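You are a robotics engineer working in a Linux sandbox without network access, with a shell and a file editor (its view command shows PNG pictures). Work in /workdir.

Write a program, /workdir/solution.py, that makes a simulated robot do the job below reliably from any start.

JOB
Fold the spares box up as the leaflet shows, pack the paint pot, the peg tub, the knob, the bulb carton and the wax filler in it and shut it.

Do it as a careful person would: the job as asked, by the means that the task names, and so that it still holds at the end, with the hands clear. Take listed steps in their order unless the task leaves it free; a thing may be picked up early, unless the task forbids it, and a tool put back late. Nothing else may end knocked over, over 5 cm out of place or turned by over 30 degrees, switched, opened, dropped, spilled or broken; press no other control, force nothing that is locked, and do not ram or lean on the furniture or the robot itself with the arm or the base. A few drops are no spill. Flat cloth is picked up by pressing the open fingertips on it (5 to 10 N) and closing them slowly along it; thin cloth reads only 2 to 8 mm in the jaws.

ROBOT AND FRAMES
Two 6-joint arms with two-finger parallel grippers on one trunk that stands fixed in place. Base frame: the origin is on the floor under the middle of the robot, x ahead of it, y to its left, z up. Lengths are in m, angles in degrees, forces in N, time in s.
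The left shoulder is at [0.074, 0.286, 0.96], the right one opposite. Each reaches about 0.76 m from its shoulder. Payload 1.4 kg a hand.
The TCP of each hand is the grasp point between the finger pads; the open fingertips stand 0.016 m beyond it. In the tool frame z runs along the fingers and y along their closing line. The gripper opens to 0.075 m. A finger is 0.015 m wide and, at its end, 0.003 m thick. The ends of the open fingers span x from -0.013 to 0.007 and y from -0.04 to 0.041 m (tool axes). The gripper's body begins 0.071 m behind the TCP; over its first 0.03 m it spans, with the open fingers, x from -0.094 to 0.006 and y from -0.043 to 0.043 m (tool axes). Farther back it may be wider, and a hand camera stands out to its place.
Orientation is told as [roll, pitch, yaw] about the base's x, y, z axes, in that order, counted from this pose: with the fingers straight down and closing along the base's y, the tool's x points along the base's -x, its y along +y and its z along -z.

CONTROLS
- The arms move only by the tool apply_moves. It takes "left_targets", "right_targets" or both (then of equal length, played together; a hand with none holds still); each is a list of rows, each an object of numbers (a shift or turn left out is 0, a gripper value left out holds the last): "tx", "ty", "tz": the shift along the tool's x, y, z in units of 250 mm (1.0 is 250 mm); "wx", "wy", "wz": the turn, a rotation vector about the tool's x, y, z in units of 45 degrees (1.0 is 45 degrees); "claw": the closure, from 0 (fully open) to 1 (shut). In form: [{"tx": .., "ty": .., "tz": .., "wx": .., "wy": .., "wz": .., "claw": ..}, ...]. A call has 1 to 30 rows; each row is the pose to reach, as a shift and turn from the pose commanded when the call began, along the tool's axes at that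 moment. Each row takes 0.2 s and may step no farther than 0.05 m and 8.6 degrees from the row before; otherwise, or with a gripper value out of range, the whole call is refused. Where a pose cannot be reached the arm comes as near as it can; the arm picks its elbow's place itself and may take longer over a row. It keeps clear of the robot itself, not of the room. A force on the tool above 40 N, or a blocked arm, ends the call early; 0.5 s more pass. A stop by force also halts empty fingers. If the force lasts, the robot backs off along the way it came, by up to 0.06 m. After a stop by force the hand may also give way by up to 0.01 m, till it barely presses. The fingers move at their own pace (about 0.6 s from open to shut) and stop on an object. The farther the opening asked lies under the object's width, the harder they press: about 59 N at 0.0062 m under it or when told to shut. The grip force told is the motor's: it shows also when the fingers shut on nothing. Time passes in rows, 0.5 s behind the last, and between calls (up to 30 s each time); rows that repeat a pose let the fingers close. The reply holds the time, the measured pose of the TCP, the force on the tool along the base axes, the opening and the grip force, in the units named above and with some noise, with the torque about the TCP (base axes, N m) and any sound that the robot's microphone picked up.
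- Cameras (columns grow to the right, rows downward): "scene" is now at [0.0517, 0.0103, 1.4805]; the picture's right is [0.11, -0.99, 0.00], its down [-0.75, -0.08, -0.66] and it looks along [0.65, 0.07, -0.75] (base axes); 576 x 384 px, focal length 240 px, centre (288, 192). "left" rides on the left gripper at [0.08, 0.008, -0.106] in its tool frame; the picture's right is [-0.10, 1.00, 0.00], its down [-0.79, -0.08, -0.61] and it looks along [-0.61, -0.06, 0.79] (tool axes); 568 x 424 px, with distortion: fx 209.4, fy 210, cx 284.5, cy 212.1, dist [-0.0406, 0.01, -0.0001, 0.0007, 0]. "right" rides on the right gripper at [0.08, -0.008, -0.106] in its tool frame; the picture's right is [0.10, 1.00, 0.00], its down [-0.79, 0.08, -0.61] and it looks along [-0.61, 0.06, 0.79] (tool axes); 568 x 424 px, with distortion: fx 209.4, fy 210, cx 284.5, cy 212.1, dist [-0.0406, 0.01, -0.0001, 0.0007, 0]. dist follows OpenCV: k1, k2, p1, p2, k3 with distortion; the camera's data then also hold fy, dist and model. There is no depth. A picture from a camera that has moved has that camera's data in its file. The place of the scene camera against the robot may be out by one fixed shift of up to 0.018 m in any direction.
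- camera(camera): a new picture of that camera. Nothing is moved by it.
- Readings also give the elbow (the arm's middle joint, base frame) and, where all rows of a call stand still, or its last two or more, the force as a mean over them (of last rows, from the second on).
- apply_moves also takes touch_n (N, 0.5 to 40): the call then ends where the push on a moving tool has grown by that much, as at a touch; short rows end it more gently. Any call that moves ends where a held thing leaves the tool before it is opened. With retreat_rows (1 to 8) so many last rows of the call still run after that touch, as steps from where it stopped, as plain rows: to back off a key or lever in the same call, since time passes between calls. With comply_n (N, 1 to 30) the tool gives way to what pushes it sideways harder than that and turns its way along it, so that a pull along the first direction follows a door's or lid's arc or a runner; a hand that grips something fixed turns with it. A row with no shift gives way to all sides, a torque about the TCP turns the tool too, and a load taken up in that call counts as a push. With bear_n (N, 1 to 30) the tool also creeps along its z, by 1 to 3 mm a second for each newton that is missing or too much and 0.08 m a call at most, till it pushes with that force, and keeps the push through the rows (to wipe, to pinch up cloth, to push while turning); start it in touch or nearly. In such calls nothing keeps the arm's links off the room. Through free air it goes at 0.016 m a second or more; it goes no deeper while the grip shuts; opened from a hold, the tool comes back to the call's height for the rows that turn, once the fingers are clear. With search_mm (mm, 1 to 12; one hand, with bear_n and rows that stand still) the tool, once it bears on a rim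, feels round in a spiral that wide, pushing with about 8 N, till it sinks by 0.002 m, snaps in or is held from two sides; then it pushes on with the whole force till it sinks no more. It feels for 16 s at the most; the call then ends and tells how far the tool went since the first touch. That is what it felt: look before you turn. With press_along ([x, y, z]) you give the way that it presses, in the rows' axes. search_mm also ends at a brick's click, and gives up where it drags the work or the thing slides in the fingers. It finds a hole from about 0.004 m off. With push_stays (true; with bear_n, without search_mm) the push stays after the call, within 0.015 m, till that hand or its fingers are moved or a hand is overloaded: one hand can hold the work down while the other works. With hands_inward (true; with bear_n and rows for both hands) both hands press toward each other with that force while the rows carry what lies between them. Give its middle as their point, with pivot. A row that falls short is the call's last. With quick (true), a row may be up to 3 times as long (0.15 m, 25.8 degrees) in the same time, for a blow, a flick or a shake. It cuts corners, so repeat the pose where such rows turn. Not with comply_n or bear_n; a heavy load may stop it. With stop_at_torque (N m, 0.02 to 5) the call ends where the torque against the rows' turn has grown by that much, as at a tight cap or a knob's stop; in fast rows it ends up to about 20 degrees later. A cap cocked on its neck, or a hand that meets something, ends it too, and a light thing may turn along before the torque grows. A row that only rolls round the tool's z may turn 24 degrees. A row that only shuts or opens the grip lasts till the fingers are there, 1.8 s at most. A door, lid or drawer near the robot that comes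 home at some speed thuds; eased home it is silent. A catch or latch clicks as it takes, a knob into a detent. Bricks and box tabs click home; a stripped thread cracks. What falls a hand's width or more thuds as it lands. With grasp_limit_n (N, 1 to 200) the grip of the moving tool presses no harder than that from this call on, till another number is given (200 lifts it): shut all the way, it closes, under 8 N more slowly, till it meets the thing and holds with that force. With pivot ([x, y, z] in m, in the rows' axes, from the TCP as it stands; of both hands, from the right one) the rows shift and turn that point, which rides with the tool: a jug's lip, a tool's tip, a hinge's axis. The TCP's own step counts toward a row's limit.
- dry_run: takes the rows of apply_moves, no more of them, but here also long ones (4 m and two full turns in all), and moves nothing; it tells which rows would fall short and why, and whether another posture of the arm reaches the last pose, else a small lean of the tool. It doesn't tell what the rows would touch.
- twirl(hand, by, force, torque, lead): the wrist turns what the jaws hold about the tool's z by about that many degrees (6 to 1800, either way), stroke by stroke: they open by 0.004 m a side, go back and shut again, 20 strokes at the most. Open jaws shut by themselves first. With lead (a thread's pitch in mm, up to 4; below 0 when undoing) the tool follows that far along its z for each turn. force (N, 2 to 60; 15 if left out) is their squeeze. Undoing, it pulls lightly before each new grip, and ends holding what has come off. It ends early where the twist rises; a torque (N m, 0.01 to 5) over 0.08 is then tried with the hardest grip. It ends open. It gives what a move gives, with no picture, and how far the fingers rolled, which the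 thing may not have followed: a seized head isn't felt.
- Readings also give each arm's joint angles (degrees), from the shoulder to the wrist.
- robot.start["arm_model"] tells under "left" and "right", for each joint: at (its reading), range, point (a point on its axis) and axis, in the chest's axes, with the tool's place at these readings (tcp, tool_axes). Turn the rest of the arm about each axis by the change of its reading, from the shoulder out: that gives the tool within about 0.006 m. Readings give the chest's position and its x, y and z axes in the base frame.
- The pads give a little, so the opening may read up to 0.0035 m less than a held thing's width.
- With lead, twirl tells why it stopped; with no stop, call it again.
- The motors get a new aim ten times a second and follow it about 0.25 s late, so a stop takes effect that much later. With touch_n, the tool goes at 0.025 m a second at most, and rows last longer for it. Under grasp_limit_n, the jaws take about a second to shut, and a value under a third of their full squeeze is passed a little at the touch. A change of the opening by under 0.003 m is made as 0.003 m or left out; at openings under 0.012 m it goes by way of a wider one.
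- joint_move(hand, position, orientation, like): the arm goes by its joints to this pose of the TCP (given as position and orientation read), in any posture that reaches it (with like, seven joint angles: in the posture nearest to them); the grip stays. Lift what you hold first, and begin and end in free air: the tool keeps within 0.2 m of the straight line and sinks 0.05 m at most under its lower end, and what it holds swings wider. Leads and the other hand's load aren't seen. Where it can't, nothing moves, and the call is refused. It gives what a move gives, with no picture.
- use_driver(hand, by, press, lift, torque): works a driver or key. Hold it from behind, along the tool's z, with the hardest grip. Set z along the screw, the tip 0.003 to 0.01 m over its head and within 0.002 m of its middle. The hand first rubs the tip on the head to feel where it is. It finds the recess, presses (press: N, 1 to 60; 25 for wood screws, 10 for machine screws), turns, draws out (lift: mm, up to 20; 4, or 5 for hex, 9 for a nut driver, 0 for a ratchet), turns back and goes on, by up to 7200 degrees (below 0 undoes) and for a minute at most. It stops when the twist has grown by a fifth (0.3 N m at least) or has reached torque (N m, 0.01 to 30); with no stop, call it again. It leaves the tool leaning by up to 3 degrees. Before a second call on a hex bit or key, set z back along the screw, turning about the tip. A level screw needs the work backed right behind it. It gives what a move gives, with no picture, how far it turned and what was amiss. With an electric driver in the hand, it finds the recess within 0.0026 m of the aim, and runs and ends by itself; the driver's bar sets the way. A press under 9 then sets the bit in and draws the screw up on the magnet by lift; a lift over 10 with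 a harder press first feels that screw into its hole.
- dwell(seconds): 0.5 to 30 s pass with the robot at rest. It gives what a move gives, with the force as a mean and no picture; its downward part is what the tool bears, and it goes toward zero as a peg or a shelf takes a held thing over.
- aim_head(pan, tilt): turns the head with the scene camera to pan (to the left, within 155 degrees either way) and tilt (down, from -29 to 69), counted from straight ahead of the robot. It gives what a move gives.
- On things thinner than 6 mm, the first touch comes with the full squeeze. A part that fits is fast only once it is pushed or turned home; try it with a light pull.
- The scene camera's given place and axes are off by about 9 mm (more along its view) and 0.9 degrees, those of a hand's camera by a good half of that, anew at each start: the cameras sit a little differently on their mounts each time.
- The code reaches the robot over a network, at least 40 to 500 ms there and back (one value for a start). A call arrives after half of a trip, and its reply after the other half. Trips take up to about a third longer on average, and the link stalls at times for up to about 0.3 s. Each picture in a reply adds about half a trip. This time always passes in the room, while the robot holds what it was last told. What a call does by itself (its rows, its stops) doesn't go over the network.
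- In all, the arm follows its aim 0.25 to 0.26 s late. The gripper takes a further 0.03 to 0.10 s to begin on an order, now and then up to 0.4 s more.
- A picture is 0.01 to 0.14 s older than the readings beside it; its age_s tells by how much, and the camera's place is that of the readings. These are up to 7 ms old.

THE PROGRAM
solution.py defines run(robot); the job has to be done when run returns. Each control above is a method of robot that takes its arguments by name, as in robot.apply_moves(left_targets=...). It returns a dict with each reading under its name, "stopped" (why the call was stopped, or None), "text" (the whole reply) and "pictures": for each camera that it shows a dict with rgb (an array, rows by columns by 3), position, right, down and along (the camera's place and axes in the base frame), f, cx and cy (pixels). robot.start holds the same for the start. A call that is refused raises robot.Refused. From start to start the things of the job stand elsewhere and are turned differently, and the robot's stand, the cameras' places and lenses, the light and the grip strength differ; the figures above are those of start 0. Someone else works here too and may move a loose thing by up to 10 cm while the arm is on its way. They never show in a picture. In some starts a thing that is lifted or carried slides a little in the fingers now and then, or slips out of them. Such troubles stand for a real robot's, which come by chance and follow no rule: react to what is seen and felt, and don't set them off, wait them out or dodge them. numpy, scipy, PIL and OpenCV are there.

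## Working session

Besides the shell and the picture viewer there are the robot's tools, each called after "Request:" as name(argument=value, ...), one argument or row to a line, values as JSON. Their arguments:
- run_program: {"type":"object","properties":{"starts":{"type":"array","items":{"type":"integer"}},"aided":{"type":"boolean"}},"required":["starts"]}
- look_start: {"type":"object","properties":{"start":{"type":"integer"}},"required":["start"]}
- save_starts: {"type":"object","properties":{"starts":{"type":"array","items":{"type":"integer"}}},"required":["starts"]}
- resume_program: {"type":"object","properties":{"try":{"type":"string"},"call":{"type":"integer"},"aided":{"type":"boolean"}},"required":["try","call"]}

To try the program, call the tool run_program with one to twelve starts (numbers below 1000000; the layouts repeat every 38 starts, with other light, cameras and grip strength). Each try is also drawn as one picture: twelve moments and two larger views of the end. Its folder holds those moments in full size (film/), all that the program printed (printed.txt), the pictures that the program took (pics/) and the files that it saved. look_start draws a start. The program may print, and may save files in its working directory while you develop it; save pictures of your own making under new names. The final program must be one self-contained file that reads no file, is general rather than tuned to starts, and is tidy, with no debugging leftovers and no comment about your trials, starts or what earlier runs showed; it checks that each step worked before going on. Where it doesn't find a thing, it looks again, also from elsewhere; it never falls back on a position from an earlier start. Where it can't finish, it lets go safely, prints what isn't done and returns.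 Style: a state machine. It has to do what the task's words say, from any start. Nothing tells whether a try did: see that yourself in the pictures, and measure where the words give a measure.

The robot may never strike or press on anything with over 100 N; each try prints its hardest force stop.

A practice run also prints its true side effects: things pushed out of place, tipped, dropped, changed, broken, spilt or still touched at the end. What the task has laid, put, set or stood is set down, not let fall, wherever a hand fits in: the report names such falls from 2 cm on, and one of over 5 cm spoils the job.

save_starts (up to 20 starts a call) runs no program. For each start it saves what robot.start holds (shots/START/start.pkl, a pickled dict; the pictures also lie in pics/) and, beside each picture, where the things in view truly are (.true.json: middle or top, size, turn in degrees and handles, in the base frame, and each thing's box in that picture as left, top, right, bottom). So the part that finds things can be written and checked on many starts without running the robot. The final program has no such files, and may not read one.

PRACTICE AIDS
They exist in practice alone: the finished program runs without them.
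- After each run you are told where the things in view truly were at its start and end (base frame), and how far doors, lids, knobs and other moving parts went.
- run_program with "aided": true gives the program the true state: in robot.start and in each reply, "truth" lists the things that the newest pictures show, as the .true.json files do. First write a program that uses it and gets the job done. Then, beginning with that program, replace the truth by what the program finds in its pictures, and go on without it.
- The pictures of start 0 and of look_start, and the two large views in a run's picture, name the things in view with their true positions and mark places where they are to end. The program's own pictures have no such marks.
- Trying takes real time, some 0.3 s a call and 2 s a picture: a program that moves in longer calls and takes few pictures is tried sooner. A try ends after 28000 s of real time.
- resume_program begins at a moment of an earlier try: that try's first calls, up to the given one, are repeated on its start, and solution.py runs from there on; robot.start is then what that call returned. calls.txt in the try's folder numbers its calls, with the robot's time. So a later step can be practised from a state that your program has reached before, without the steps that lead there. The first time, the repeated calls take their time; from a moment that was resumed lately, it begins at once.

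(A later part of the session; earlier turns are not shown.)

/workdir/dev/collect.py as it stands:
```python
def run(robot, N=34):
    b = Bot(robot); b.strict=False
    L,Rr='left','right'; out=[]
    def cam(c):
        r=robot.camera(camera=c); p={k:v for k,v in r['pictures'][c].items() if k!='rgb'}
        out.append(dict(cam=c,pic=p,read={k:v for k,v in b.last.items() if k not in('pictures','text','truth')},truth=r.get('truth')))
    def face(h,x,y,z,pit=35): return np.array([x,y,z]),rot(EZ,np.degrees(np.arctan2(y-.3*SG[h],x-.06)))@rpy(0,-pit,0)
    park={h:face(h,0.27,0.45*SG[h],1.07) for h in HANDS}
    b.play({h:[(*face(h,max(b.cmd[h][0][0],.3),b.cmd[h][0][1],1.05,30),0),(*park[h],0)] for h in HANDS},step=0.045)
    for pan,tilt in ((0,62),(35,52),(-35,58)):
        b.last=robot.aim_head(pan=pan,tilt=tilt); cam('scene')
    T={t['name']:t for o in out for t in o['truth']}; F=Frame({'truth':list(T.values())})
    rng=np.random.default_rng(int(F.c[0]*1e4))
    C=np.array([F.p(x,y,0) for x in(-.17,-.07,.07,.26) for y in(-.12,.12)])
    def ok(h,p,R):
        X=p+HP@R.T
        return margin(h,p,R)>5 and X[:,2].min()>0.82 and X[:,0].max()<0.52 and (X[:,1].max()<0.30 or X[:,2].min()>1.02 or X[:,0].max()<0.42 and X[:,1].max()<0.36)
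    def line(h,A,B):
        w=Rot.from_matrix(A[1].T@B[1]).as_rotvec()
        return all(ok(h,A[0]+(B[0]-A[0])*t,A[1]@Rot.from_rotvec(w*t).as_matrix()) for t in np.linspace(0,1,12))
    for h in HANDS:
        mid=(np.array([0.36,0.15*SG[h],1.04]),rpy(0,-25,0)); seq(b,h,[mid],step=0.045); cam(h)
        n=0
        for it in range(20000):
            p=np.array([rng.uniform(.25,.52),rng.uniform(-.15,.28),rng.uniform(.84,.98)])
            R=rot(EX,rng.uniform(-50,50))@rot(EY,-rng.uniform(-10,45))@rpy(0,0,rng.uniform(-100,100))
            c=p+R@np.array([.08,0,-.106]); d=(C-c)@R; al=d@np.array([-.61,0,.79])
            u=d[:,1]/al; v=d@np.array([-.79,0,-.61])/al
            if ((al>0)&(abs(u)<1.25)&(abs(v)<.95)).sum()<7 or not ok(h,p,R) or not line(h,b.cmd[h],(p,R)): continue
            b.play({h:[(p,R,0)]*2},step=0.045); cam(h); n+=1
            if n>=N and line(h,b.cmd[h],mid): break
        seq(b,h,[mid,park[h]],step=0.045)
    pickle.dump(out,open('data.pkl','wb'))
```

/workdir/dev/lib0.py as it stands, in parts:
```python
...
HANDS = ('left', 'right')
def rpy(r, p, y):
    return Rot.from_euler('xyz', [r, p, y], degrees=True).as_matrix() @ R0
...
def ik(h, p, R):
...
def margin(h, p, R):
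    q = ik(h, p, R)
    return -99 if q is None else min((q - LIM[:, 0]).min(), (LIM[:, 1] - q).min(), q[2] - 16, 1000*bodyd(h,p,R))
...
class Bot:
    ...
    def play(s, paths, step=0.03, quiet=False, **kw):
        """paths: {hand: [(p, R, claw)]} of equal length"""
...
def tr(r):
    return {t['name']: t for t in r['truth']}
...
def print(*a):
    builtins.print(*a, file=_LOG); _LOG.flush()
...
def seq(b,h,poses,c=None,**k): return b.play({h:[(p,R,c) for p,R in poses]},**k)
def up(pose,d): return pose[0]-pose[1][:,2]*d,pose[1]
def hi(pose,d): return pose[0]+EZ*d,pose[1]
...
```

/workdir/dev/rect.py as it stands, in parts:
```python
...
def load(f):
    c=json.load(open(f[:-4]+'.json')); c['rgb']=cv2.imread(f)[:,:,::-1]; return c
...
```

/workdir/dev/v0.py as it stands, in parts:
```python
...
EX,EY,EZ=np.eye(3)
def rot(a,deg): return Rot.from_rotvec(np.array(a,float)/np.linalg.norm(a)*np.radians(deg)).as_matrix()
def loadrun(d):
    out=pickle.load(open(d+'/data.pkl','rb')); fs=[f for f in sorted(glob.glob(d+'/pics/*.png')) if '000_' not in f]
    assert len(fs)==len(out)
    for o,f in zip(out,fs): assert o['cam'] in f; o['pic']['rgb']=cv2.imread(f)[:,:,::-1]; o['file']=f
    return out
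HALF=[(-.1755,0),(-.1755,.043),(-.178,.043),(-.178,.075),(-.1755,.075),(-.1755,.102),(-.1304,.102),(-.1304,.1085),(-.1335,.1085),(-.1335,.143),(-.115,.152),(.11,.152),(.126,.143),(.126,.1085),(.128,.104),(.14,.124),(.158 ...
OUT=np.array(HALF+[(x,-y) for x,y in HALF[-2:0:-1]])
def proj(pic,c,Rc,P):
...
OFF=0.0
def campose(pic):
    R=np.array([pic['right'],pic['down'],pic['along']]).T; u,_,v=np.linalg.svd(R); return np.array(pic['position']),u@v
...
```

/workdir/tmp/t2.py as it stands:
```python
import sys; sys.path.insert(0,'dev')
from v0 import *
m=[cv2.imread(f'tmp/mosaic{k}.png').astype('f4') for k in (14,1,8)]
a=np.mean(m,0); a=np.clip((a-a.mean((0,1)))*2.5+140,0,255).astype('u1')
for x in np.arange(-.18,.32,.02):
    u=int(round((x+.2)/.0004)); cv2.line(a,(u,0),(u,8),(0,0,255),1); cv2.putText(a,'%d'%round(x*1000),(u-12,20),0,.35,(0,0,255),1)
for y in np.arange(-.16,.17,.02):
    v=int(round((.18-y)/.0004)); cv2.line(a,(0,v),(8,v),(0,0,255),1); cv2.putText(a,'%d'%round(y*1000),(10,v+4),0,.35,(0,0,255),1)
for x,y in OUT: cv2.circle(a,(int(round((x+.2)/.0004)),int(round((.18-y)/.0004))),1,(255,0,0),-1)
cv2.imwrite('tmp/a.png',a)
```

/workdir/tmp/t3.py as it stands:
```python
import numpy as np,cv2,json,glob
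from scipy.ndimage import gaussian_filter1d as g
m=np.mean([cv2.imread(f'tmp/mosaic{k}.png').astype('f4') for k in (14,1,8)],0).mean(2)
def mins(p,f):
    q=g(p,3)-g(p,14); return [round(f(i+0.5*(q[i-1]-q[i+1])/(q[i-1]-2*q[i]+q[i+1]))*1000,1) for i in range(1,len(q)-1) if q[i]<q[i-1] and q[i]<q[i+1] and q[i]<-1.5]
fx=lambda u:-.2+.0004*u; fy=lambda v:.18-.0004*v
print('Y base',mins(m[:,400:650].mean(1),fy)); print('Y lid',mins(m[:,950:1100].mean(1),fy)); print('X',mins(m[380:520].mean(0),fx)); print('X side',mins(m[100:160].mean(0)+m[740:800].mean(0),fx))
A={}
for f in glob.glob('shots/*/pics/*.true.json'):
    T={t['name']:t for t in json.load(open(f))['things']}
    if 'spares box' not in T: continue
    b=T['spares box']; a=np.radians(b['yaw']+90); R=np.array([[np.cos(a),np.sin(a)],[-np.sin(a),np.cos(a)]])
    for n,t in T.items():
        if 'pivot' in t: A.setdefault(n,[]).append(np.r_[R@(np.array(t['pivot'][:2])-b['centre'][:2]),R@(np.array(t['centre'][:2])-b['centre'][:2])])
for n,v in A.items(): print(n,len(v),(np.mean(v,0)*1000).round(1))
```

```bash
cd /workdir && python3 - <<'E'
s=open('dev/v0.py').read()
import re
s=re.sub(r"HALF=.*\n","HALF=[(-.1748,0),(-.1748,.043),(-.178,.045),(-.178,.074),(-.1748,.076),(-.1748,.101),(-.133,.1035),(-.133,.11),(-.133,.142),(-.1135,.1518),(-.074,.1518),(-.073,.1537),(.073,.1537),(.074,.1518),(.1085,.1518),(.1268,.142),(.1268,.11),(.1295,.103),(.1335,.115),(.145,.126),(.172,.141),(.245,.141),(.2595,.104),(.267,.1018),(.267,.0965),(.3065,.087),(.3065,0)]\n",s)
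s=s.replace("OFF=0.0","import os; OFF=float(os.environ.get('OFF',0))")
open('dev/v0.py','w').write(s)
E
python3 tmp/t1.py 2>&1| tail -5; python3 tmp/t3.py | head -4; python3 tmp/t2.py
```

```text
69 right 181 184 0.33 [-3.4 -4.2  2.1] [-1.3 -1.6 -1.4] [0.43 0.27]
72 right 261 264 0.34 [-8.3 -9.  -0.4] [-1.9  2.6 -2.8] [0.43 0.28]
14 0.9799196787148594
1 0.963963963963964
8 0.9663865546218487
Y base [np.float32(154.4), np.float32(106.1), np.float32(-106.4), np.float32(-154.9)]
Y lid [np.float32(156.1), np.float32(142.9), np.float32(101.2), np.float32(-102.5), np.float32(-142.2)]
X [np.float32(-175.7), np.float32(-129.7), np.float32(-122.0), np.float32(-75.6), np.float32(-0.5), np.float32(77.4), np.float32(124.6), np.float32(268.5), np.float32(309.7), np.float32(323.1)]
X side [np.float32(-178.1), np.float32(-155.4), np.float32(-133.6), np.float32(-116.7), np.float32(-109.1), np.float32(-101.6), np.float32(-93.9), np.float32(-86.1), np.float32(-71.8), np.float32(73.7), np.float32(89.9), np.float32(97.4), np.float32(130.9), np.float32(135.8), np.float32(163.0), np.float32(185.8), np.float32(193.3), np.float32(254.7), np.float32(274.9), np.float32(277.8), np.float32(297.4), np.float32(328.2)]
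```

View /workdir/tmp/a.png

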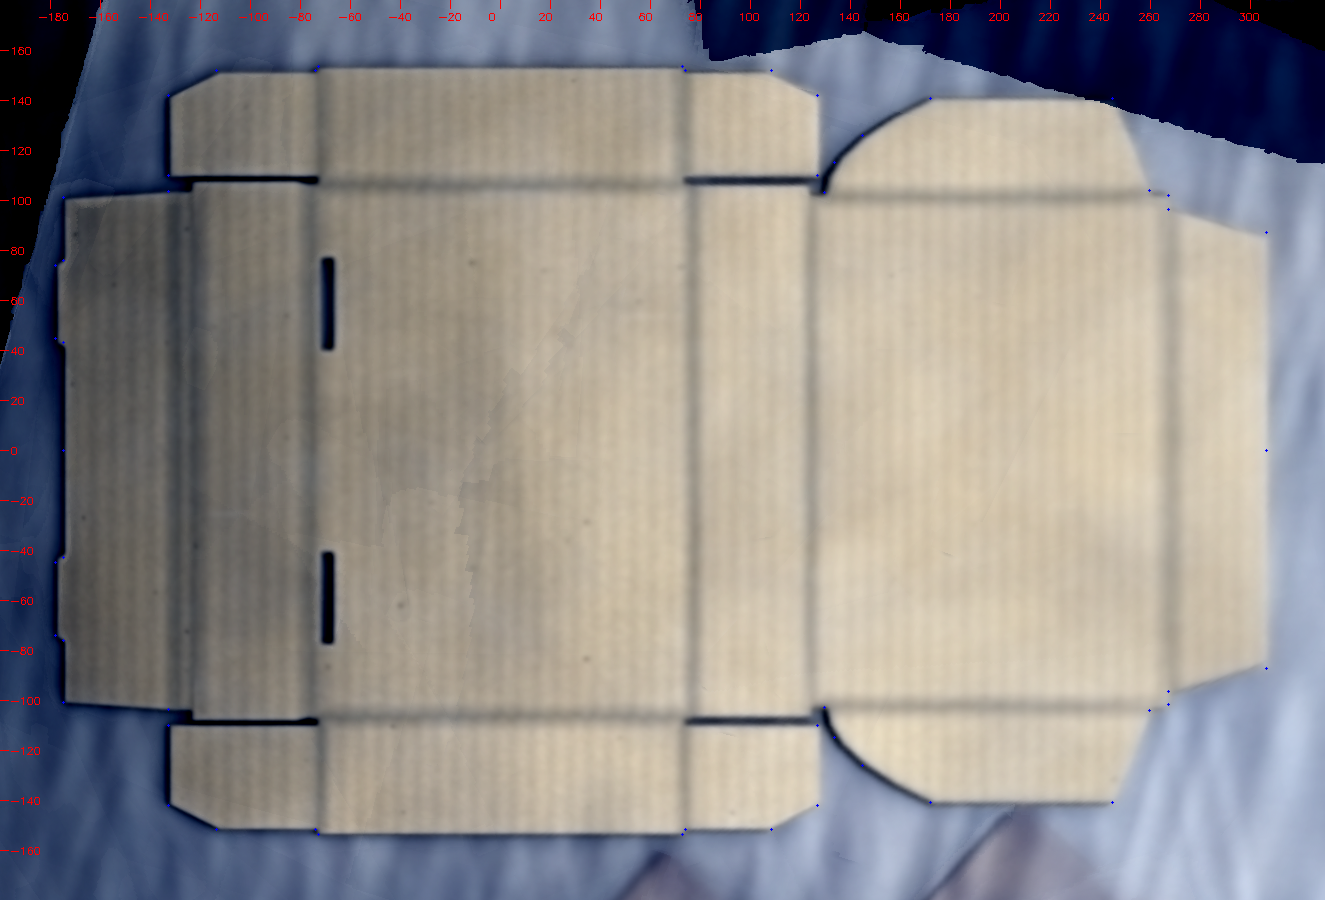

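```bash
cd /workdir && python3 - <<'E'
s=open('dev/v0.py').read()
s=s.replace("OUT=np.array(HALF+[(x,-y) for x,y in HALF[-2:0:-1]])","OUT=np.array(HALF+[(x,-y) for x,y in HALF[-2:0:-1]])-[.0009,0]")
open('dev/v0.py','w').write(s)
E
python3 tmp/t1.py 2>&1| tail -3; cat > tmp/t4.py <<'E'
import sys; sys.path.insert(0,'dev')
from v0 import *
exec(open('dev/lib0.py').read().split('class Bot')[0])
def screws(h,q):
    sg=1 if h=='left' else -1; q=np.array(q,float)
    A=rot(EZ,-sg*q[0]); b=np.array([.06,.3*sg,.96]); n=A@EY
    p2=b+A@[.02,0,0]; A2=A@rot(EY,q[1]); p3=p2+A2@[0,0,.264]; A3=A2@rot(EY,q[2]-90); p4=p3+A3@[.245,0,.06]; A4=A3@rot(EY,q[3]); p5=p4+A4@[.074,0,0]
    A5=A4@rot(EZ,sg*(q[4]-90)); z=A5@EX; x0=-A5@EZ; R=np.c_[x0,np.cross(z,x0),z]@rot(EZ,-sg*q[5])
    return [(EZ,b),(n,p2),(n,p3),(n,p4),(A4@EZ,p5),(z,p5)],R,p5
for k in (14,1,8):
  D=pickle.load(open(f'tmp/fit{k}.pkl','rb'))
  for h in HANDS:
    rows=[]
    for o in D:
        if o['cam']!=h or o['fit']['n']<0.85*o['fit']['nok'] or o['fit']['n']<120: continue
        r=o['read']; p=np.array(r[h+'_position']); R=rpy(*r[h+'_orientation']); qq=np.delete(r[h+'_joint angles'],2); q=ik(h,p,R)
        S,Rk,p5=screws(h,q); c0,R0c=campose(o['pic']); f=o['fit']
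        w=Rot.from_matrix(f['R']@R0c.T).as_rotvec(); d=f['c']-c0
        cols=[np.r_[np.cross(a,c0-pt),a] for a,pt in S]
        com=p-R[:,2]*0.11+R[:,0]*-0.02
        tau=[a@np.cross(com-pt,-EZ) for a,pt in S]; t3=[a@np.cross((S[2][1]+S[3][1])/2-pt,-EZ) for a,pt in S]
        rows.append(dict(y=np.r_[d,w],cols=cols,R=R,c=c0,tau=tau,t3=t3,q=q,dq=q-qq,A=f['A'],p=p,ek=np.abs(Rk-R).max()))
    for i,r in enumerate(rows): r['dir']=np.sign(r['q']-rows[i-1]['q'])*np.array([-1 if h=='left' else 1,1,1,1,1 if h=='left' else -1,-1 if h=='left' else 1])
    def fit(names,show=False):
        M=[];pr=[]
        for r in rows:
            C=[];pr=[]
            C+=r['cols'];pr+=[.06]*6
            C+=[np.r_[r['R'][:,i],0,0,0] for i in range(3)];pr+=[.005]*3
            C+=[np.r_[0,0,0,r['R'][:,i]] for i in range(3)];pr+=[.009]*3
            C+=[np.r_[e,0,0,0] for e in np.eye(3)];pr+=[.002]*3
            if 'g' in names: C+=[r['cols'][j]*r['tau'][j] for j in range(1,6)];pr+=[.2]*5
            if 's' in names: C+=[r['cols'][j]*np.radians(r['q'][j]-[0,30,90,45,90,0][j]) for j in range(6)];pr+=[.03]*6
            if 'b' in names: C+=[r['cols'][j]*r['dir'][j] for j in range(6)];pr+=[.01]*6
            if 'G' in names: C+=[r['cols'][j]*np.tanh(r['tau'][j]/.01) for j in range(3,6)];pr+=[.01]*3
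            M.append(np.array(C).T)
        W=[np.linalg.inv(np.linalg.inv(r['A'])+np.diag([.0005**2]*3+[.002**2]*3)) for r in rows]
        H=sum(m.T@w@m for m,w in zip(M,W))+np.diag(1/np.array(pr)**2); x=np.linalg.solve(H,sum(m.T@w@r['y'] for m,w,r in zip(M,W,rows)))
        E=np.array([r['y']-m@x for m,r in zip(M,rows)]); tipe=np.array([e[:3]+np.cross(e[3:],r['p']-r['c']) for e,r in zip(E,rows)])
        print(k,h,len(rows),'%-4s'%names,'tip mm',(tipe.std(0)*1000).round(1),'deg',np.degrees(E[:,3:].std(0)).round(2), *(['\n     off',np.degrees(x[:6]).round(1),'mt',(x[6:9]*1e3).round(1),np.degrees(x[9:12]).round(1),(x[12:15]*1e3).round(1),'\n     ',np.degrees(x[15:]).round(2)] if show else []))
    print('chk',max(r['ek'] for r in rows),np.abs([r['dq'] for r in rows]).max(0))
    fit('');fit('g',True);fit('gs');fit('gb',True);fit('gG')
E
python3 tmp/t4.py
```

```text
14 0.9799196787148594
1 0.9631336405529954
8 0.9646017699115044
chk 7.771561172376096e-16 [0.0766 0.1341 0.1257 0.1423 0.1206 0.1115]
14 left 34      tip mm [1.2 1.2 1.1] deg [0.33 0.15 0.17]
14 left 34 g    tip mm [1.  1.1 0.8] deg [0.23 0.13 0.15] 
     off [-0.  -1.7  1.1  0.6  0.2  0.4] mt [ 2.6  5.3 -2.3] [-0.4 -0.1 -0.1] [ 4.1 -2.4 -4.7] 
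      [ 2.52 -1.61  6.46  5.02  3.76]
14 left 34 gs   tip mm [0.9 1.1 0.8] deg [0.23 0.12 0.14]
14 left 34 gb   tip mm [0.9 1.  0.8] deg [0.23 0.13 0.12] 
     off [-0.  -1.4  0.9  0.6  0.2  0.4] mt [ 2.7  5.2 -2.6] [-0.4 -0.1 -0.1] [ 3.8 -2.1 -4.8] 
      [ 2.14 -1.3   6.27  5.09  2.87 -0.1  -0.01 -0.03  0.02  0.   -0.04]
14 left 34 gG   tip mm [1.  1.1 0.8] deg [0.23 0.13 0.15]
chk 6.661338147750939e-16 [0.0691 0.1025 0.2229 0.1327 0.1019 0.1026]
14 right 35      tip mm [1.3 1.  1.7] deg [0.3  0.17 0.19]
14 right 35 g    tip mm [1.1 0.9 1.2] deg [0.22 0.17 0.15] 
     off [ 0.4 -0.7 -0.   3.2 -1.9  2.9] mt [ 7.1  2.  -5.9] [-0.2 -0.2  0.1] [10.6 -0.4 -4.4] 
      [ 1.81 -0.26  4.84 -0.8  12.7 ]
14 right 35 gs   tip mm [1.  0.9 1.2] deg [0.21 0.14 0.15]
14 right 35 gb   tip mm [1.  0.8 1.2] deg [0.22 0.16 0.13] 
     off [ 0.4 -0.5 -0.3  3.2 -1.9  2.9] mt [ 7.3  2.  -6.2] [-0.2 -0.2  0.1] [10.3 -0.7 -4.5] 
      [ 1.65 -0.02  4.71 -0.86 10.01 -0.08  0.    0.03  0.04  0.   -0.05]
14 right 35 gG   tip mm [1.1 0.9 1.2] deg [0.21 0.16 0.16]
chk 8.881784197001252e-16 [0.0995 0.108  0.1047 0.0986 0.1157 0.1214]
1 left 33      tip mm [0.8 1.4 2.1] deg [0.31 0.19 0.23]
1 left 33 g    tip mm [0.7 1.1 1.7] deg [0.24 0.18 0.17] 
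     off [-0.6 -1.1  1.   2.4  1.   4.1] mt [ 2.1  0.9 -8.1] [ 0.3 -0.   0.1] [11.2 -0.3 -5.3] 
      [ 2.05 -2.09  6.16 -2.5  22.46]
1 left 33 gs   tip mm [0.7 0.9 1.6] deg [0.22 0.14 0.18]
1 left 33 gb   tip mm [0.6 1.  1.6] deg [0.23 0.16 0.13] 
     off [-0.6 -0.7  0.6  2.4  1.   4.1] mt [ 2.3  1.  -7.9] [ 0.3 -0.   0.1] [10.4  0.2 -5. ] 
      [ 1.51 -1.34  5.6  -0.41 21.5  -0.14  0.01 -0.01  0.01  0.05 -0.05]
1 left 33 gG   tip mm [0.7 1.1 1.7] deg [0.23 0.18 0.17]
chk 8.881784197001252e-16 [0.0809 0.1307 0.2383 0.1732 0.1188 0.0859]
1 right 34      tip mm [1.2 1.4 2.1] deg [0.25 0.15 0.24]
1 right 34 g    tip mm [1.  1.3 1.9] deg [0.18 0.14 0.21] 
     off [-0.1 -0.9  0.4  1.  -2.1 -0.2] mt [ 4.7 -3.3 -4.5] [-0.  0.  0.] [ 0.2  7.  -1.9] 
      [2.3  0.11 4.27 0.91 9.46]
1 right 34 gs   tip mm [0.9 1.1 2. ] deg [0.18 0.14 0.21]
1 right 34 gb   tip mm [1.  1.2 1.9] deg [0.17 0.14 0.22] 
     off [-0.1 -0.9  0.4  1.1 -2.2 -0.2] mt [ 4.4 -3.2 -4.8] [-0.1  0.   0.1] [ 0.1  6.8 -2.6] 
      [ 2.43 -0.22  3.09 -1.07  9.32 -0.04 -0.06 -0.03 -0.07 -0.06  0.03]
1 right 34 gG   tip mm [0.9 1.3 1.9] deg [0.18 0.13 0.21]
chk 6.661338147750939e-16 [0.1047 0.1187 0.136  0.2648 0.1057 0.0856]
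8 left 32      tip mm [1.5 1.4 1.4] deg [0.25 0.21 0.2 ]
8 left 32 g    tip mm [1.3 1.1 1.3] deg [0.26 0.19 0.17] 
     off [ 0.8 -0.9 -0.2 -1.2 -2.1 -0.8] mt [1.6 1.7 1.2] [ 0.3 -0.3  0. ] [-5.5  0.7 -3.6] 
      [ 1.92  1.69  1.9  -2.82 17.19]
8 left 32 gs   tip mm [1.2 1.  1.3] deg [0.23 0.15 0.18]
8 left 32 gb   tip mm [1.2 1.1 1.2] deg [0.25 0.18 0.16] 
     off [ 0.8 -0.8 -0.3 -1.2 -2.1 -0.8] mt [1.6 1.7 0.8] [ 0.3 -0.4 -0. ] [-5.7  0.8 -4. ] 
      [ 1.85  1.43  1.91 -3.08 15.03 -0.09 -0.04 -0.06 -0.05 -0.   -0.06]
8 left 32 gG   tip mm [1.3 1.1 1.3] deg [0.24 0.18 0.16]
chk 9.992007221626409e-16 [0.0866 0.1163 0.1938 0.1619 0.1162 0.0922]
8 right 33      tip mm [2.  1.3 1.9] deg [0.23 0.14 0.22]
8 right 33 g    tip mm [1.8 1.3 1.8] deg [0.2  0.15 0.18] 
     off [-0.  -0.9  0.5 -1.  -0.8  1.1] mt [ 7.2  2.2 -4.2] [ 0.1 -0.3 -0. ] [-4.1  0.4 -1.1] 
      [ 1.73  0.35  2.92 -0.4  13.35]
8 right 33 gs   tip mm [1.8 1.  1.8] deg [0.19 0.12 0.2 ]
8 right 33 gb   tip mm [1.7 1.1 1.7] deg [0.19 0.13 0.21] 
     off [-0.  -0.7  0.2 -1.  -0.8  1.1] mt [ 7.2  2.1 -4.8] [ 0.1 -0.3 -0. ] [-4.7 -0.1 -1.3] 
      [ 1.9   0.73  1.7   0.27  9.72 -0.09 -0.07 -0.02 -0.04 -0.   -0.03]
8 right 33 gG   tip mm [1.8 1.3 1.8] deg [0.2  0.14 0.18]
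```

```bash
cd /workdir && cat > tmp/t5.py <<'E'
import sys; sys.path.insert(0,'dev')
from v0 import *
ims=[]
for k in (14,1,8):
    D=loadrun(f'runs/055_start{k}')
    for h in ('left','right'):
        L=np.array([o['pic']['rgb'].mean(2) for o in D if o['cam']==h][:8]); m=np.percentile(L,80,axis=0)
        ims.append(cv2.resize(m[150:424,130:440].astype('u1'),None,fx=1.6,fy=1.6,interpolation=cv2.INTER_CUBIC))
cv2.imwrite('tmp/a.png',np.vstack([np.hstack(ims[0::2]),np.hstack(ims[1::2])]))
E
python3 tmp/t5.py
```

```text
(no output)
```

View /workdir/tmp/a.png

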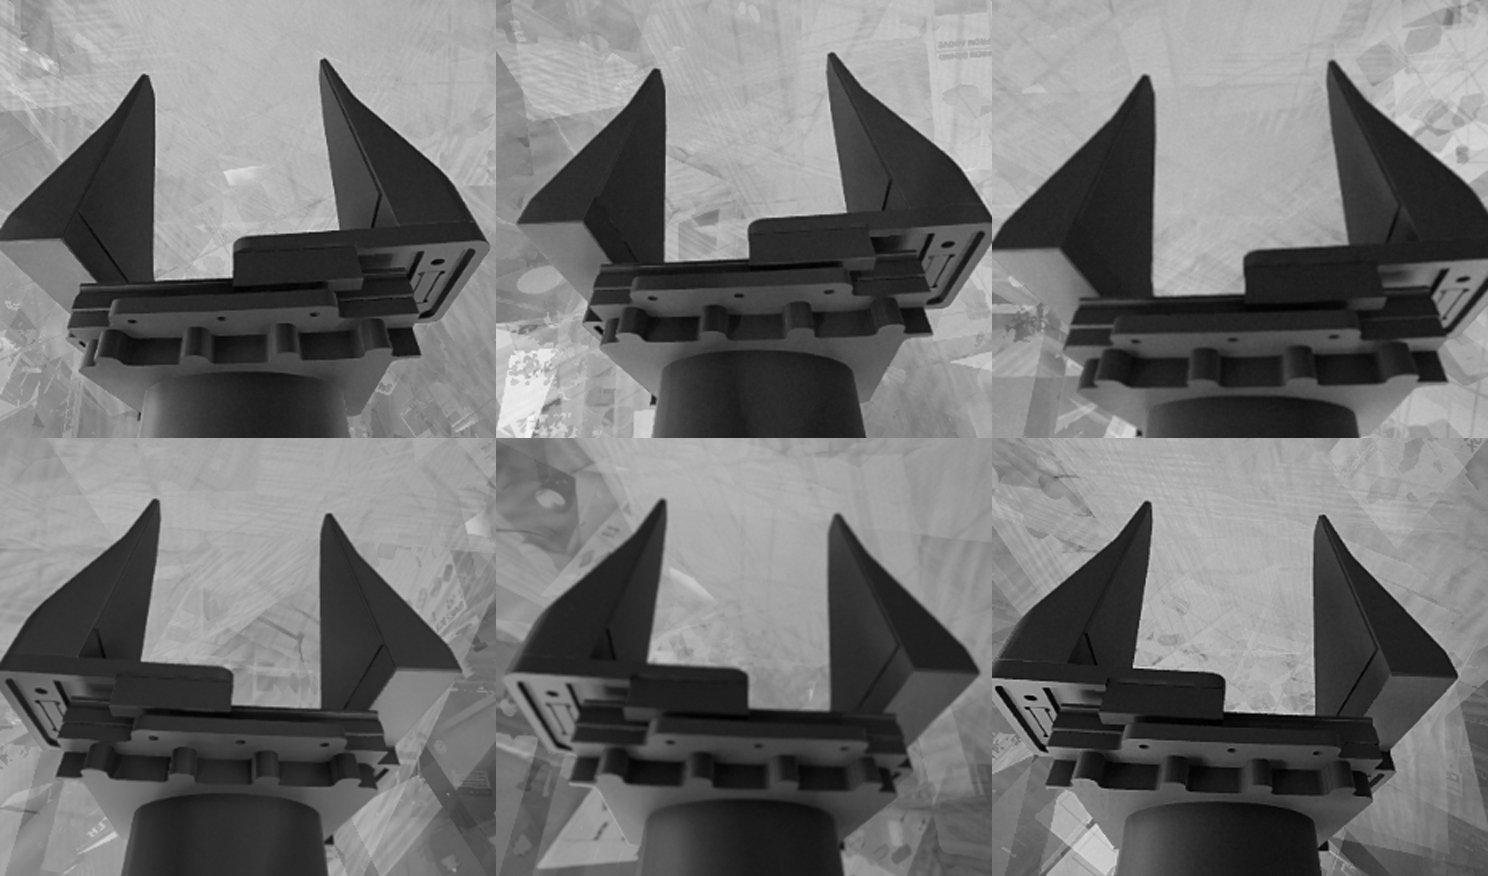

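```bash
cd /workdir && cat >> dev/v0.py <<'E'
def tips(lum):
    """pixels of the two open fingertips"""
    out=[]
    for u0,u1 in ((190,285),(285,380)):
        w=cv2.resize(lum[150:250,u0:u1].astype('f4'),None,fx=4,fy=4,interpolation=cv2.INTER_CUBIC)
        dark=np.percentile(w[-120:],10); m=(w<(dark+np.median(w[:200]))/2).astype('u1')
        n,lab,st,_=cv2.connectedComponentsWithStats(m); k=1+np.argmax(st[1:,4]); v,u=np.nonzero(lab==k)
        top=v<v.min()+10; out.append([u0+(u[top].mean()+.5)/4-.5,150+v.min()/4-.5])
    return np.array(out)
def ray(pic,uv):
    K=np.array([[pic['f'],0,pic['cx']-OFF],[0,pic.get('fy',pic['f']),pic['cy']-OFF],[0,0,1]])
    x=cv2.undistortPoints(np.array(uv,float).reshape(-1,1,2),K,np.array(pic.get('dist',np.zeros(5)),float))[:,0]
    return np.c_[x,np.ones(len(x))]
E
cat > tmp/t6.py <<'E'
import sys; sys.path.insert(0,'dev')
from v0 import *
exec(open('dev/lib0.py').read().split('class Bot')[0])
def mid(pic,r,h,lum):
    p=np.array(r[h+'_position']); R=rpy(*r[h+'_orientation']); c,Rc=campose(pic); t=tips(lum); d=ray(pic,t)@Rc.T@R
    g=0.075+0.0025
    s=np.linalg.lstsq(np.c_[-d[0],d[1]],np.array([0,g,0]),rcond=None)[0]
    A=np.c_[-d[0],d[1]]; res=A@s-[0,g,0]
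    return (c-p)@R+(d[0]*s[0]+d[1]*s[1])/2,res,(c-p)@R,R.T@Rc
for k in (14,1,8):
    D=loadrun(f'runs/055_start{k}')
    for h in HANDS:
        O=[o for o in D if o['cam']==h]
        for a in (0,8):
            m=np.percentile([o['pic']['rgb'].mean(2) for o in O[a:a+6]],80,axis=0); x,res,c,Rm=mid(O[0]['pic'],O[0]['read'],h,m); print(k,h,(x*1e3).round(1),(res*1e3).round(1),(c*1e3).round(1))
        if k==14: print(Rm,c)
for h in HANDS:
    X=[]
    for k in range(38):
        s=pickle.load(open(f'shots/{k}/start.pkl','rb')); x,res,c,_=mid(s['pictures'][h],s,h,s['pictures'][h]['rgb'].mean(2))
        if np.abs(res).max()<0.0025 and np.abs(x).max()<0.04: X.append(x*1e3)
    print(h,len(X),np.mean(X,0).round(1),np.std(X,0).round(1))
E
python3 tmp/t6.py
```

```text
14 left [ 3.5 -5.7 14.4] [ 0.2 -0.   0.1] [  78.8    8.4 -107.2]
14 left [ 3.5 -5.7 14.4] [ 0.2 -0.   0.1] [  78.8    8.4 -107.2]
[[-0.0977 -0.7856 -0.611 ]
 [ 0.9952 -0.0762 -0.0612]
 [ 0.0016 -0.6141  0.7893]] [ 0.0788  0.0084 -0.1072]
14 right [-0.8 -1.5 19.8] [ 0. -0.  0.] [  78.8   -7.1 -106.1]
14 right [-0.8 -1.5 19.7] [-0.1 -0.  -0.1] [  78.8   -7.1 -106.1]
[[ 0.097  -0.786  -0.6106]
 [ 0.9953  0.0774  0.0585]
 [ 0.0013 -0.6134  0.7898]] [ 0.0788 -0.0071 -0.1061]
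1 left [ 3.6 -1.  19. ] [ 0.4 -0.   0.3] [  78.9    7.1 -107.3]
1 left [ 3.6 -1.  18.9] [ 0.4 -0.   0.3] [  78.9    7.1 -107.3]
1 right [ 1.5  2.6 17.7] [ 0.2 -0.   0.1] [  79.7   -8.3 -106.6]
1 right [ 1.8  2.7 17.4] [ 0.3 -0.   0.2] [  79.7   -8.3 -106.6]
8 left [ 5.  -0.4 10.2] [-0.4 -0.  -0.3] [  78.     7.6 -107. ]
8 left [ 5.1 -0.4 10.3] [-0.4 -0.  -0.3] [  78.     7.6 -107. ]
8 right [-0.2 -1.9 18.3] [ 0.2 -0.   0.1] [  79.    -8.3 -106. ]
8 right [-0.1 -1.9 18.2] [ 0.2 -0.   0.1] [  79.    -8.3 -106. ]
left 30 [ 7.4 -0.6 12.9] [4.2 3.1 5.7]
right 21 [ 7.7 -0.5 12. ] [5.1 2.5 4.1]
```

```bash
cd /workdir && cat > tmp/t7.py <<'E'
import sys; sys.path.insert(0,'dev')
from v0 import *
exec(open('dev/lib0.py').read().split('class Bot')[0])
exec(open('tmp/t4.py').read().split('for k in (14')[0].split("[0])\n",1)[1])
R_={}
for k in (14,1,8):
  D=pickle.load(open(f'tmp/fit{k}.pkl','rb'))
  for h in HANDS:
    rows=[]
    for o in D:
        if o['cam']!=h or o['fit']['n']<0.85*o['fit']['nok'] or o['fit']['n']<120: continue
        r=o['read']; p=np.array(r[h+'_position']); R=rpy(*r[h+'_orientation']); q=ik(h,p,R)
        S,Rk,p5=screws(h,q); c0,R0c=campose(o['pic']); f=o['fit']
        w=Rot.from_matrix(f['R']@R0c.T).as_rotvec(); d=f['c']-c0
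        rows.append(dict(y=np.r_[d,w],S=S,R=R,c=c0,q=q,A=f['A'],p=p,Rc=R0c,dist=np.linalg.norm(f['Q'][f['inl']]-c0,axis=1).mean()))
    for i,r in enumerate(rows): r['dir']=np.sign(r['q']-rows[i-1]['q'])*np.array([-1 if h=='left' else 1,1,1,1,1 if h=='left' else -1,-1 if h=='left' else 1])
    R_[k,h]=rows
def unit(v): return v/np.linalg.norm(v)
def design(r,names):
    S=r['S']; c0=r['c']; R=r['R']; C=[];pr=[];lab=[]
    rotc=lambda a,pt:np.r_[np.cross(a,c0-pt),a]; tr=lambda e:np.r_[e,0,0,0]
    def add(n,cs,s): C.extend(cs); pr.extend([s]*len(cs)); lab.extend([n]*len(cs))
    cols=[rotc(a,pt) for a,pt in S]; add('off',cols,.04)
    add('mt',[tr(R[:,i]) for i in range(3)],.005); add('mr',[np.r_[0,0,0,R[:,i]] for i in range(3)],.006)
    if 'w' in names: add('w',[tr(e) for e in np.eye(3)],.006)
    com=r['p']-R[:,2]*0.11-R[:,0]*0.03; tau=[a@np.cross(com-pt,-EZ) for a,pt in S]
    if 'g' in names: add('g',[cols[j]*tau[j] for j in range(1,6)],.15)
    if 't' in names: add('t',[rotc(e,S[0][1]) for e in (EX,EY)],.01)
    if 'l' in names: add('l',[tr(unit(S[j+1][1]-S[j][1])) for j in range(4)],.003)
    if 'n' in names: add('n',[tr(S[1][0])],.003)
    if 'x' in names:
        u=[unit(S[j+1][1]-S[j][1]) for j in range(4)]
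        add('x',[rotc(e,S[j+1][1]) for j in range(4) for e in (u[j],np.cross(u[j],S[1][0]))],.005)
    if 'b' in names: add('b',[cols[j]*r['dir'][j] for j in range(6)],.003)
    if 's' in names: add('s',[cols[j]*np.radians(r['q'][j]-[0,30,90,45,90,0][j]) for j in range(6)],.01)
    if 'd' in names: add('d',[tr(r['Rc'][:,2]*r['dist'])],.02)
    if 'h' in names: add('h',[cols[j]*f(np.radians(r['q'][j])*m) for j in range(6) for m in (1,2) for f in (np.sin,np.cos)],.005)
    return np.array(C).T,np.array(pr),lab
def fit(rows,names):
    M=[design(r,names)[0] for r in rows]; _,pr,lab=design(rows[0],names)
    W=[np.linalg.inv(np.linalg.inv(r['A'])+np.diag([.0004**2]*3+[.0015**2]*3)) for r in rows]
    H=sum(m.T@w@m for m,w in zip(M,W))+np.diag(1/pr**2); g=sum(m.T@w@r['y'] for m,w,r in zip(M,W,rows)); x=np.linalg.solve(H,g)
    ev=-0.5*(sum(r['y']@w@r['y'] for w,r in zip(W,rows))-g@x)-0.5*(np.linalg.slogdet(H)[1]+2*np.log(pr).sum())
    return x,ev,lab
def err(rows,names,x):
    E=np.array([r['y']-design(r,names)[0]@x for r in rows]); return np.array([e[:3]+np.cross(e[3:],r['p']-r['c']) for e,r in zip(E,rows)])
if __name__=='__main__':
  for names in ('g','gw','gwt','gwl','gwn','gwx','gwb','gws','gwd','gwh','glt','gltxn','gwtlnxb','gwtlnxbsd','gwtlnxbhd'):
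    ev=0;T=[];V=[]
    for key,rows in R_.items():
        x,e,lab=fit(rows,names); ev+=e; T.append(err(rows,names,x))
        for a in range(4):
            x8=fit(rows[a::4],names)[0]; V.append(err([r for i,r in enumerate(rows) if i%4!=a],names,x8))
        if names in('gwtlnxbsd',): print('   ',key,*[n+str((x[np.array(lab)==n]*1000).round(1)) for n in ('w','t','l','n','d','s')])
    print(names,round(ev),(np.sqrt((np.vstack(T)**2).mean(0))*1e3).round(2),'cv8',(np.sqrt((np.vstack(V)**2).mean(0))*1e3).round(2))
E
python3 tmp/t7.py
```

```text
g -3370 [1.72 1.86 1.73] cv8 [2.04 2.19 2.02]
gw -1914 [1.23 1.16 1.57] cv8 [1.52 1.49 1.82]
gwt -1239 [1.12 1.03 1.  ] cv8 [1.37 1.25 1.19]
gwl -1749 [1.17 0.97 1.54] cv8 [1.48 1.36 1.81]
gwn -1882 [1.26 1.08 1.57] cv8 [1.62 1.45 1.8 ]
gwx -1729 [1.17 1.03 1.57] cv8 [1.55 1.49 1.83]
gwb -1822 [1.17 1.05 1.53] cv8 [1.49 1.39 1.89]
gws -1791 [1.18 1.02 1.58] cv8 [1.47 1.35 1.87]
gwd -1895 [1.23 1.11 1.62] cv8 [1.54 1.47 1.88]
gwh -1784 [1.16 1.01 1.55] cv8 [1.53 1.45 1.96]
glt -2293 [1.46 1.68 1.15] cv8 [1.8  2.06 1.56]
gltxn -1949 [1.45 1.66 1.02] cv8 [1.88 2.23 1.41]
gwtlnxb -1165 [0.98 0.82 0.98] cv8 [1.37 1.16 1.36]
    (14, 'left') w[ 5.3 -3.6 -3.5] t[ 2.3 -3.8] l[-2.  -0.3  0.8  1.7] n[-0.5] d[-7.6] s[ 1.   1.8 -3.6  0.4  0.6 -0.2]
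    (14, 'right') w[12.4  0.1 -4. ] t[  2.3 -18.4] l[-1.  -1.6 -0.4 -0.3] n[0.] d[-1.3] s[ 2.2  9.5  3.6  4.6 -0.6 -0.7]
    (1, 'left') w[12.2  0.4 -4.2] t[  1.9 -16.2] l[-3.1 -0.8  0.4  0.6] n[0.] d[0.8] s[1.9 4.8 0.2 3.6 7.  0.7]
    (1, 'right') w[ 2.4  6.9 -3.7] t[ -4.8 -18.9] l[-1.3 -1.5 -0.3 -0.7] n[-0.2] d[-3.2] s[-1.4 -0.5 -4.8 -2.4  5.6 -0.2]
    (8, 'left') w[-5.6  1.5 -3.9] t[ -0.1 -18.1] l[-2.4 -0.7  0.7 -1.3] n[-0.2] d[-4.6] s[-0.3  4.8 -2.7 -2.7  2.6  0.1]
    (8, 'right') w[-2.3  2.5 -2.3] t[ -3.8 -19.6] l[-2.9 -1.8 -0.5 -1.6] n[-1.6] d[-1.3] s[ 4.3  8.  -0.1 -0.6  0.8 -1.1]
gwtlnxbsd -1202 [0.95 0.82 0.97] cv8 [1.31 1.19 1.44]
gwtlnxbhd -1224 [0.92 0.8  0.98] cv8 [1.31 1.18 1.49]
```

```bash
cd /workdir
python3 - <<'E'
s=open('dev/collect.py').read()
s=s.replace("N=34","N=6").replace("((0,62),(35,52),(-35,58))","((0,62),(38,55))")
s=s.replace("""        seq(b,h,[mid,park[h]],step=0.045)
""","""        seq(b,h,[mid],step=0.045)
        if h==Rr:
            for nm in rng.permutation(['paint pot','peg tub','knob','bulb carton','wax filler'])[:2]:
                if nm not in T: continue
                c=np.array(T[nm]['centre']); pit=next(q for q in range(10,70,5) if margin(h,*face(h,c[0],c[1],0.775,q))>4 and margin(h,*hi(up(face(h,c[0],c[1],0.775,q),0.05),0.05))>4)
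                P=hi(up(face(h,c[0],c[1],0.775,pit),0.05),0.05)
                b.play({h:[(*face(h,0.4,-0.15,0.98,30),0),(*P,0),(*P,0)]},step=0.045); cam(h)
            seq(b,h,[face(h,0.4,-0.15,0.98,30)],step=0.045)
        seq(b,h,[park[h]],step=0.045)
    b.last=robot.aim_head(pan=0,tilt=62); cam('scene')
""")
open('dev/collect.py','w').write(s)
E
cat dev/lib0.py dev/collect.py > solution.py; for k in $(seq 0 37); do python3 dev/fake.py $k 2>&1 | tail -1; echo -n "$(grep -c . log.txt) "; grep -a UNRE log.txt; done; rm data.pkl
```

```text
23 23 23 23 23 23 23 23 23 23 23 23 23 23 23 23 24 23 23 23 23 23 23 23 23 23 23 23 23 23 23 23 23 23 23 23 23 23 
```

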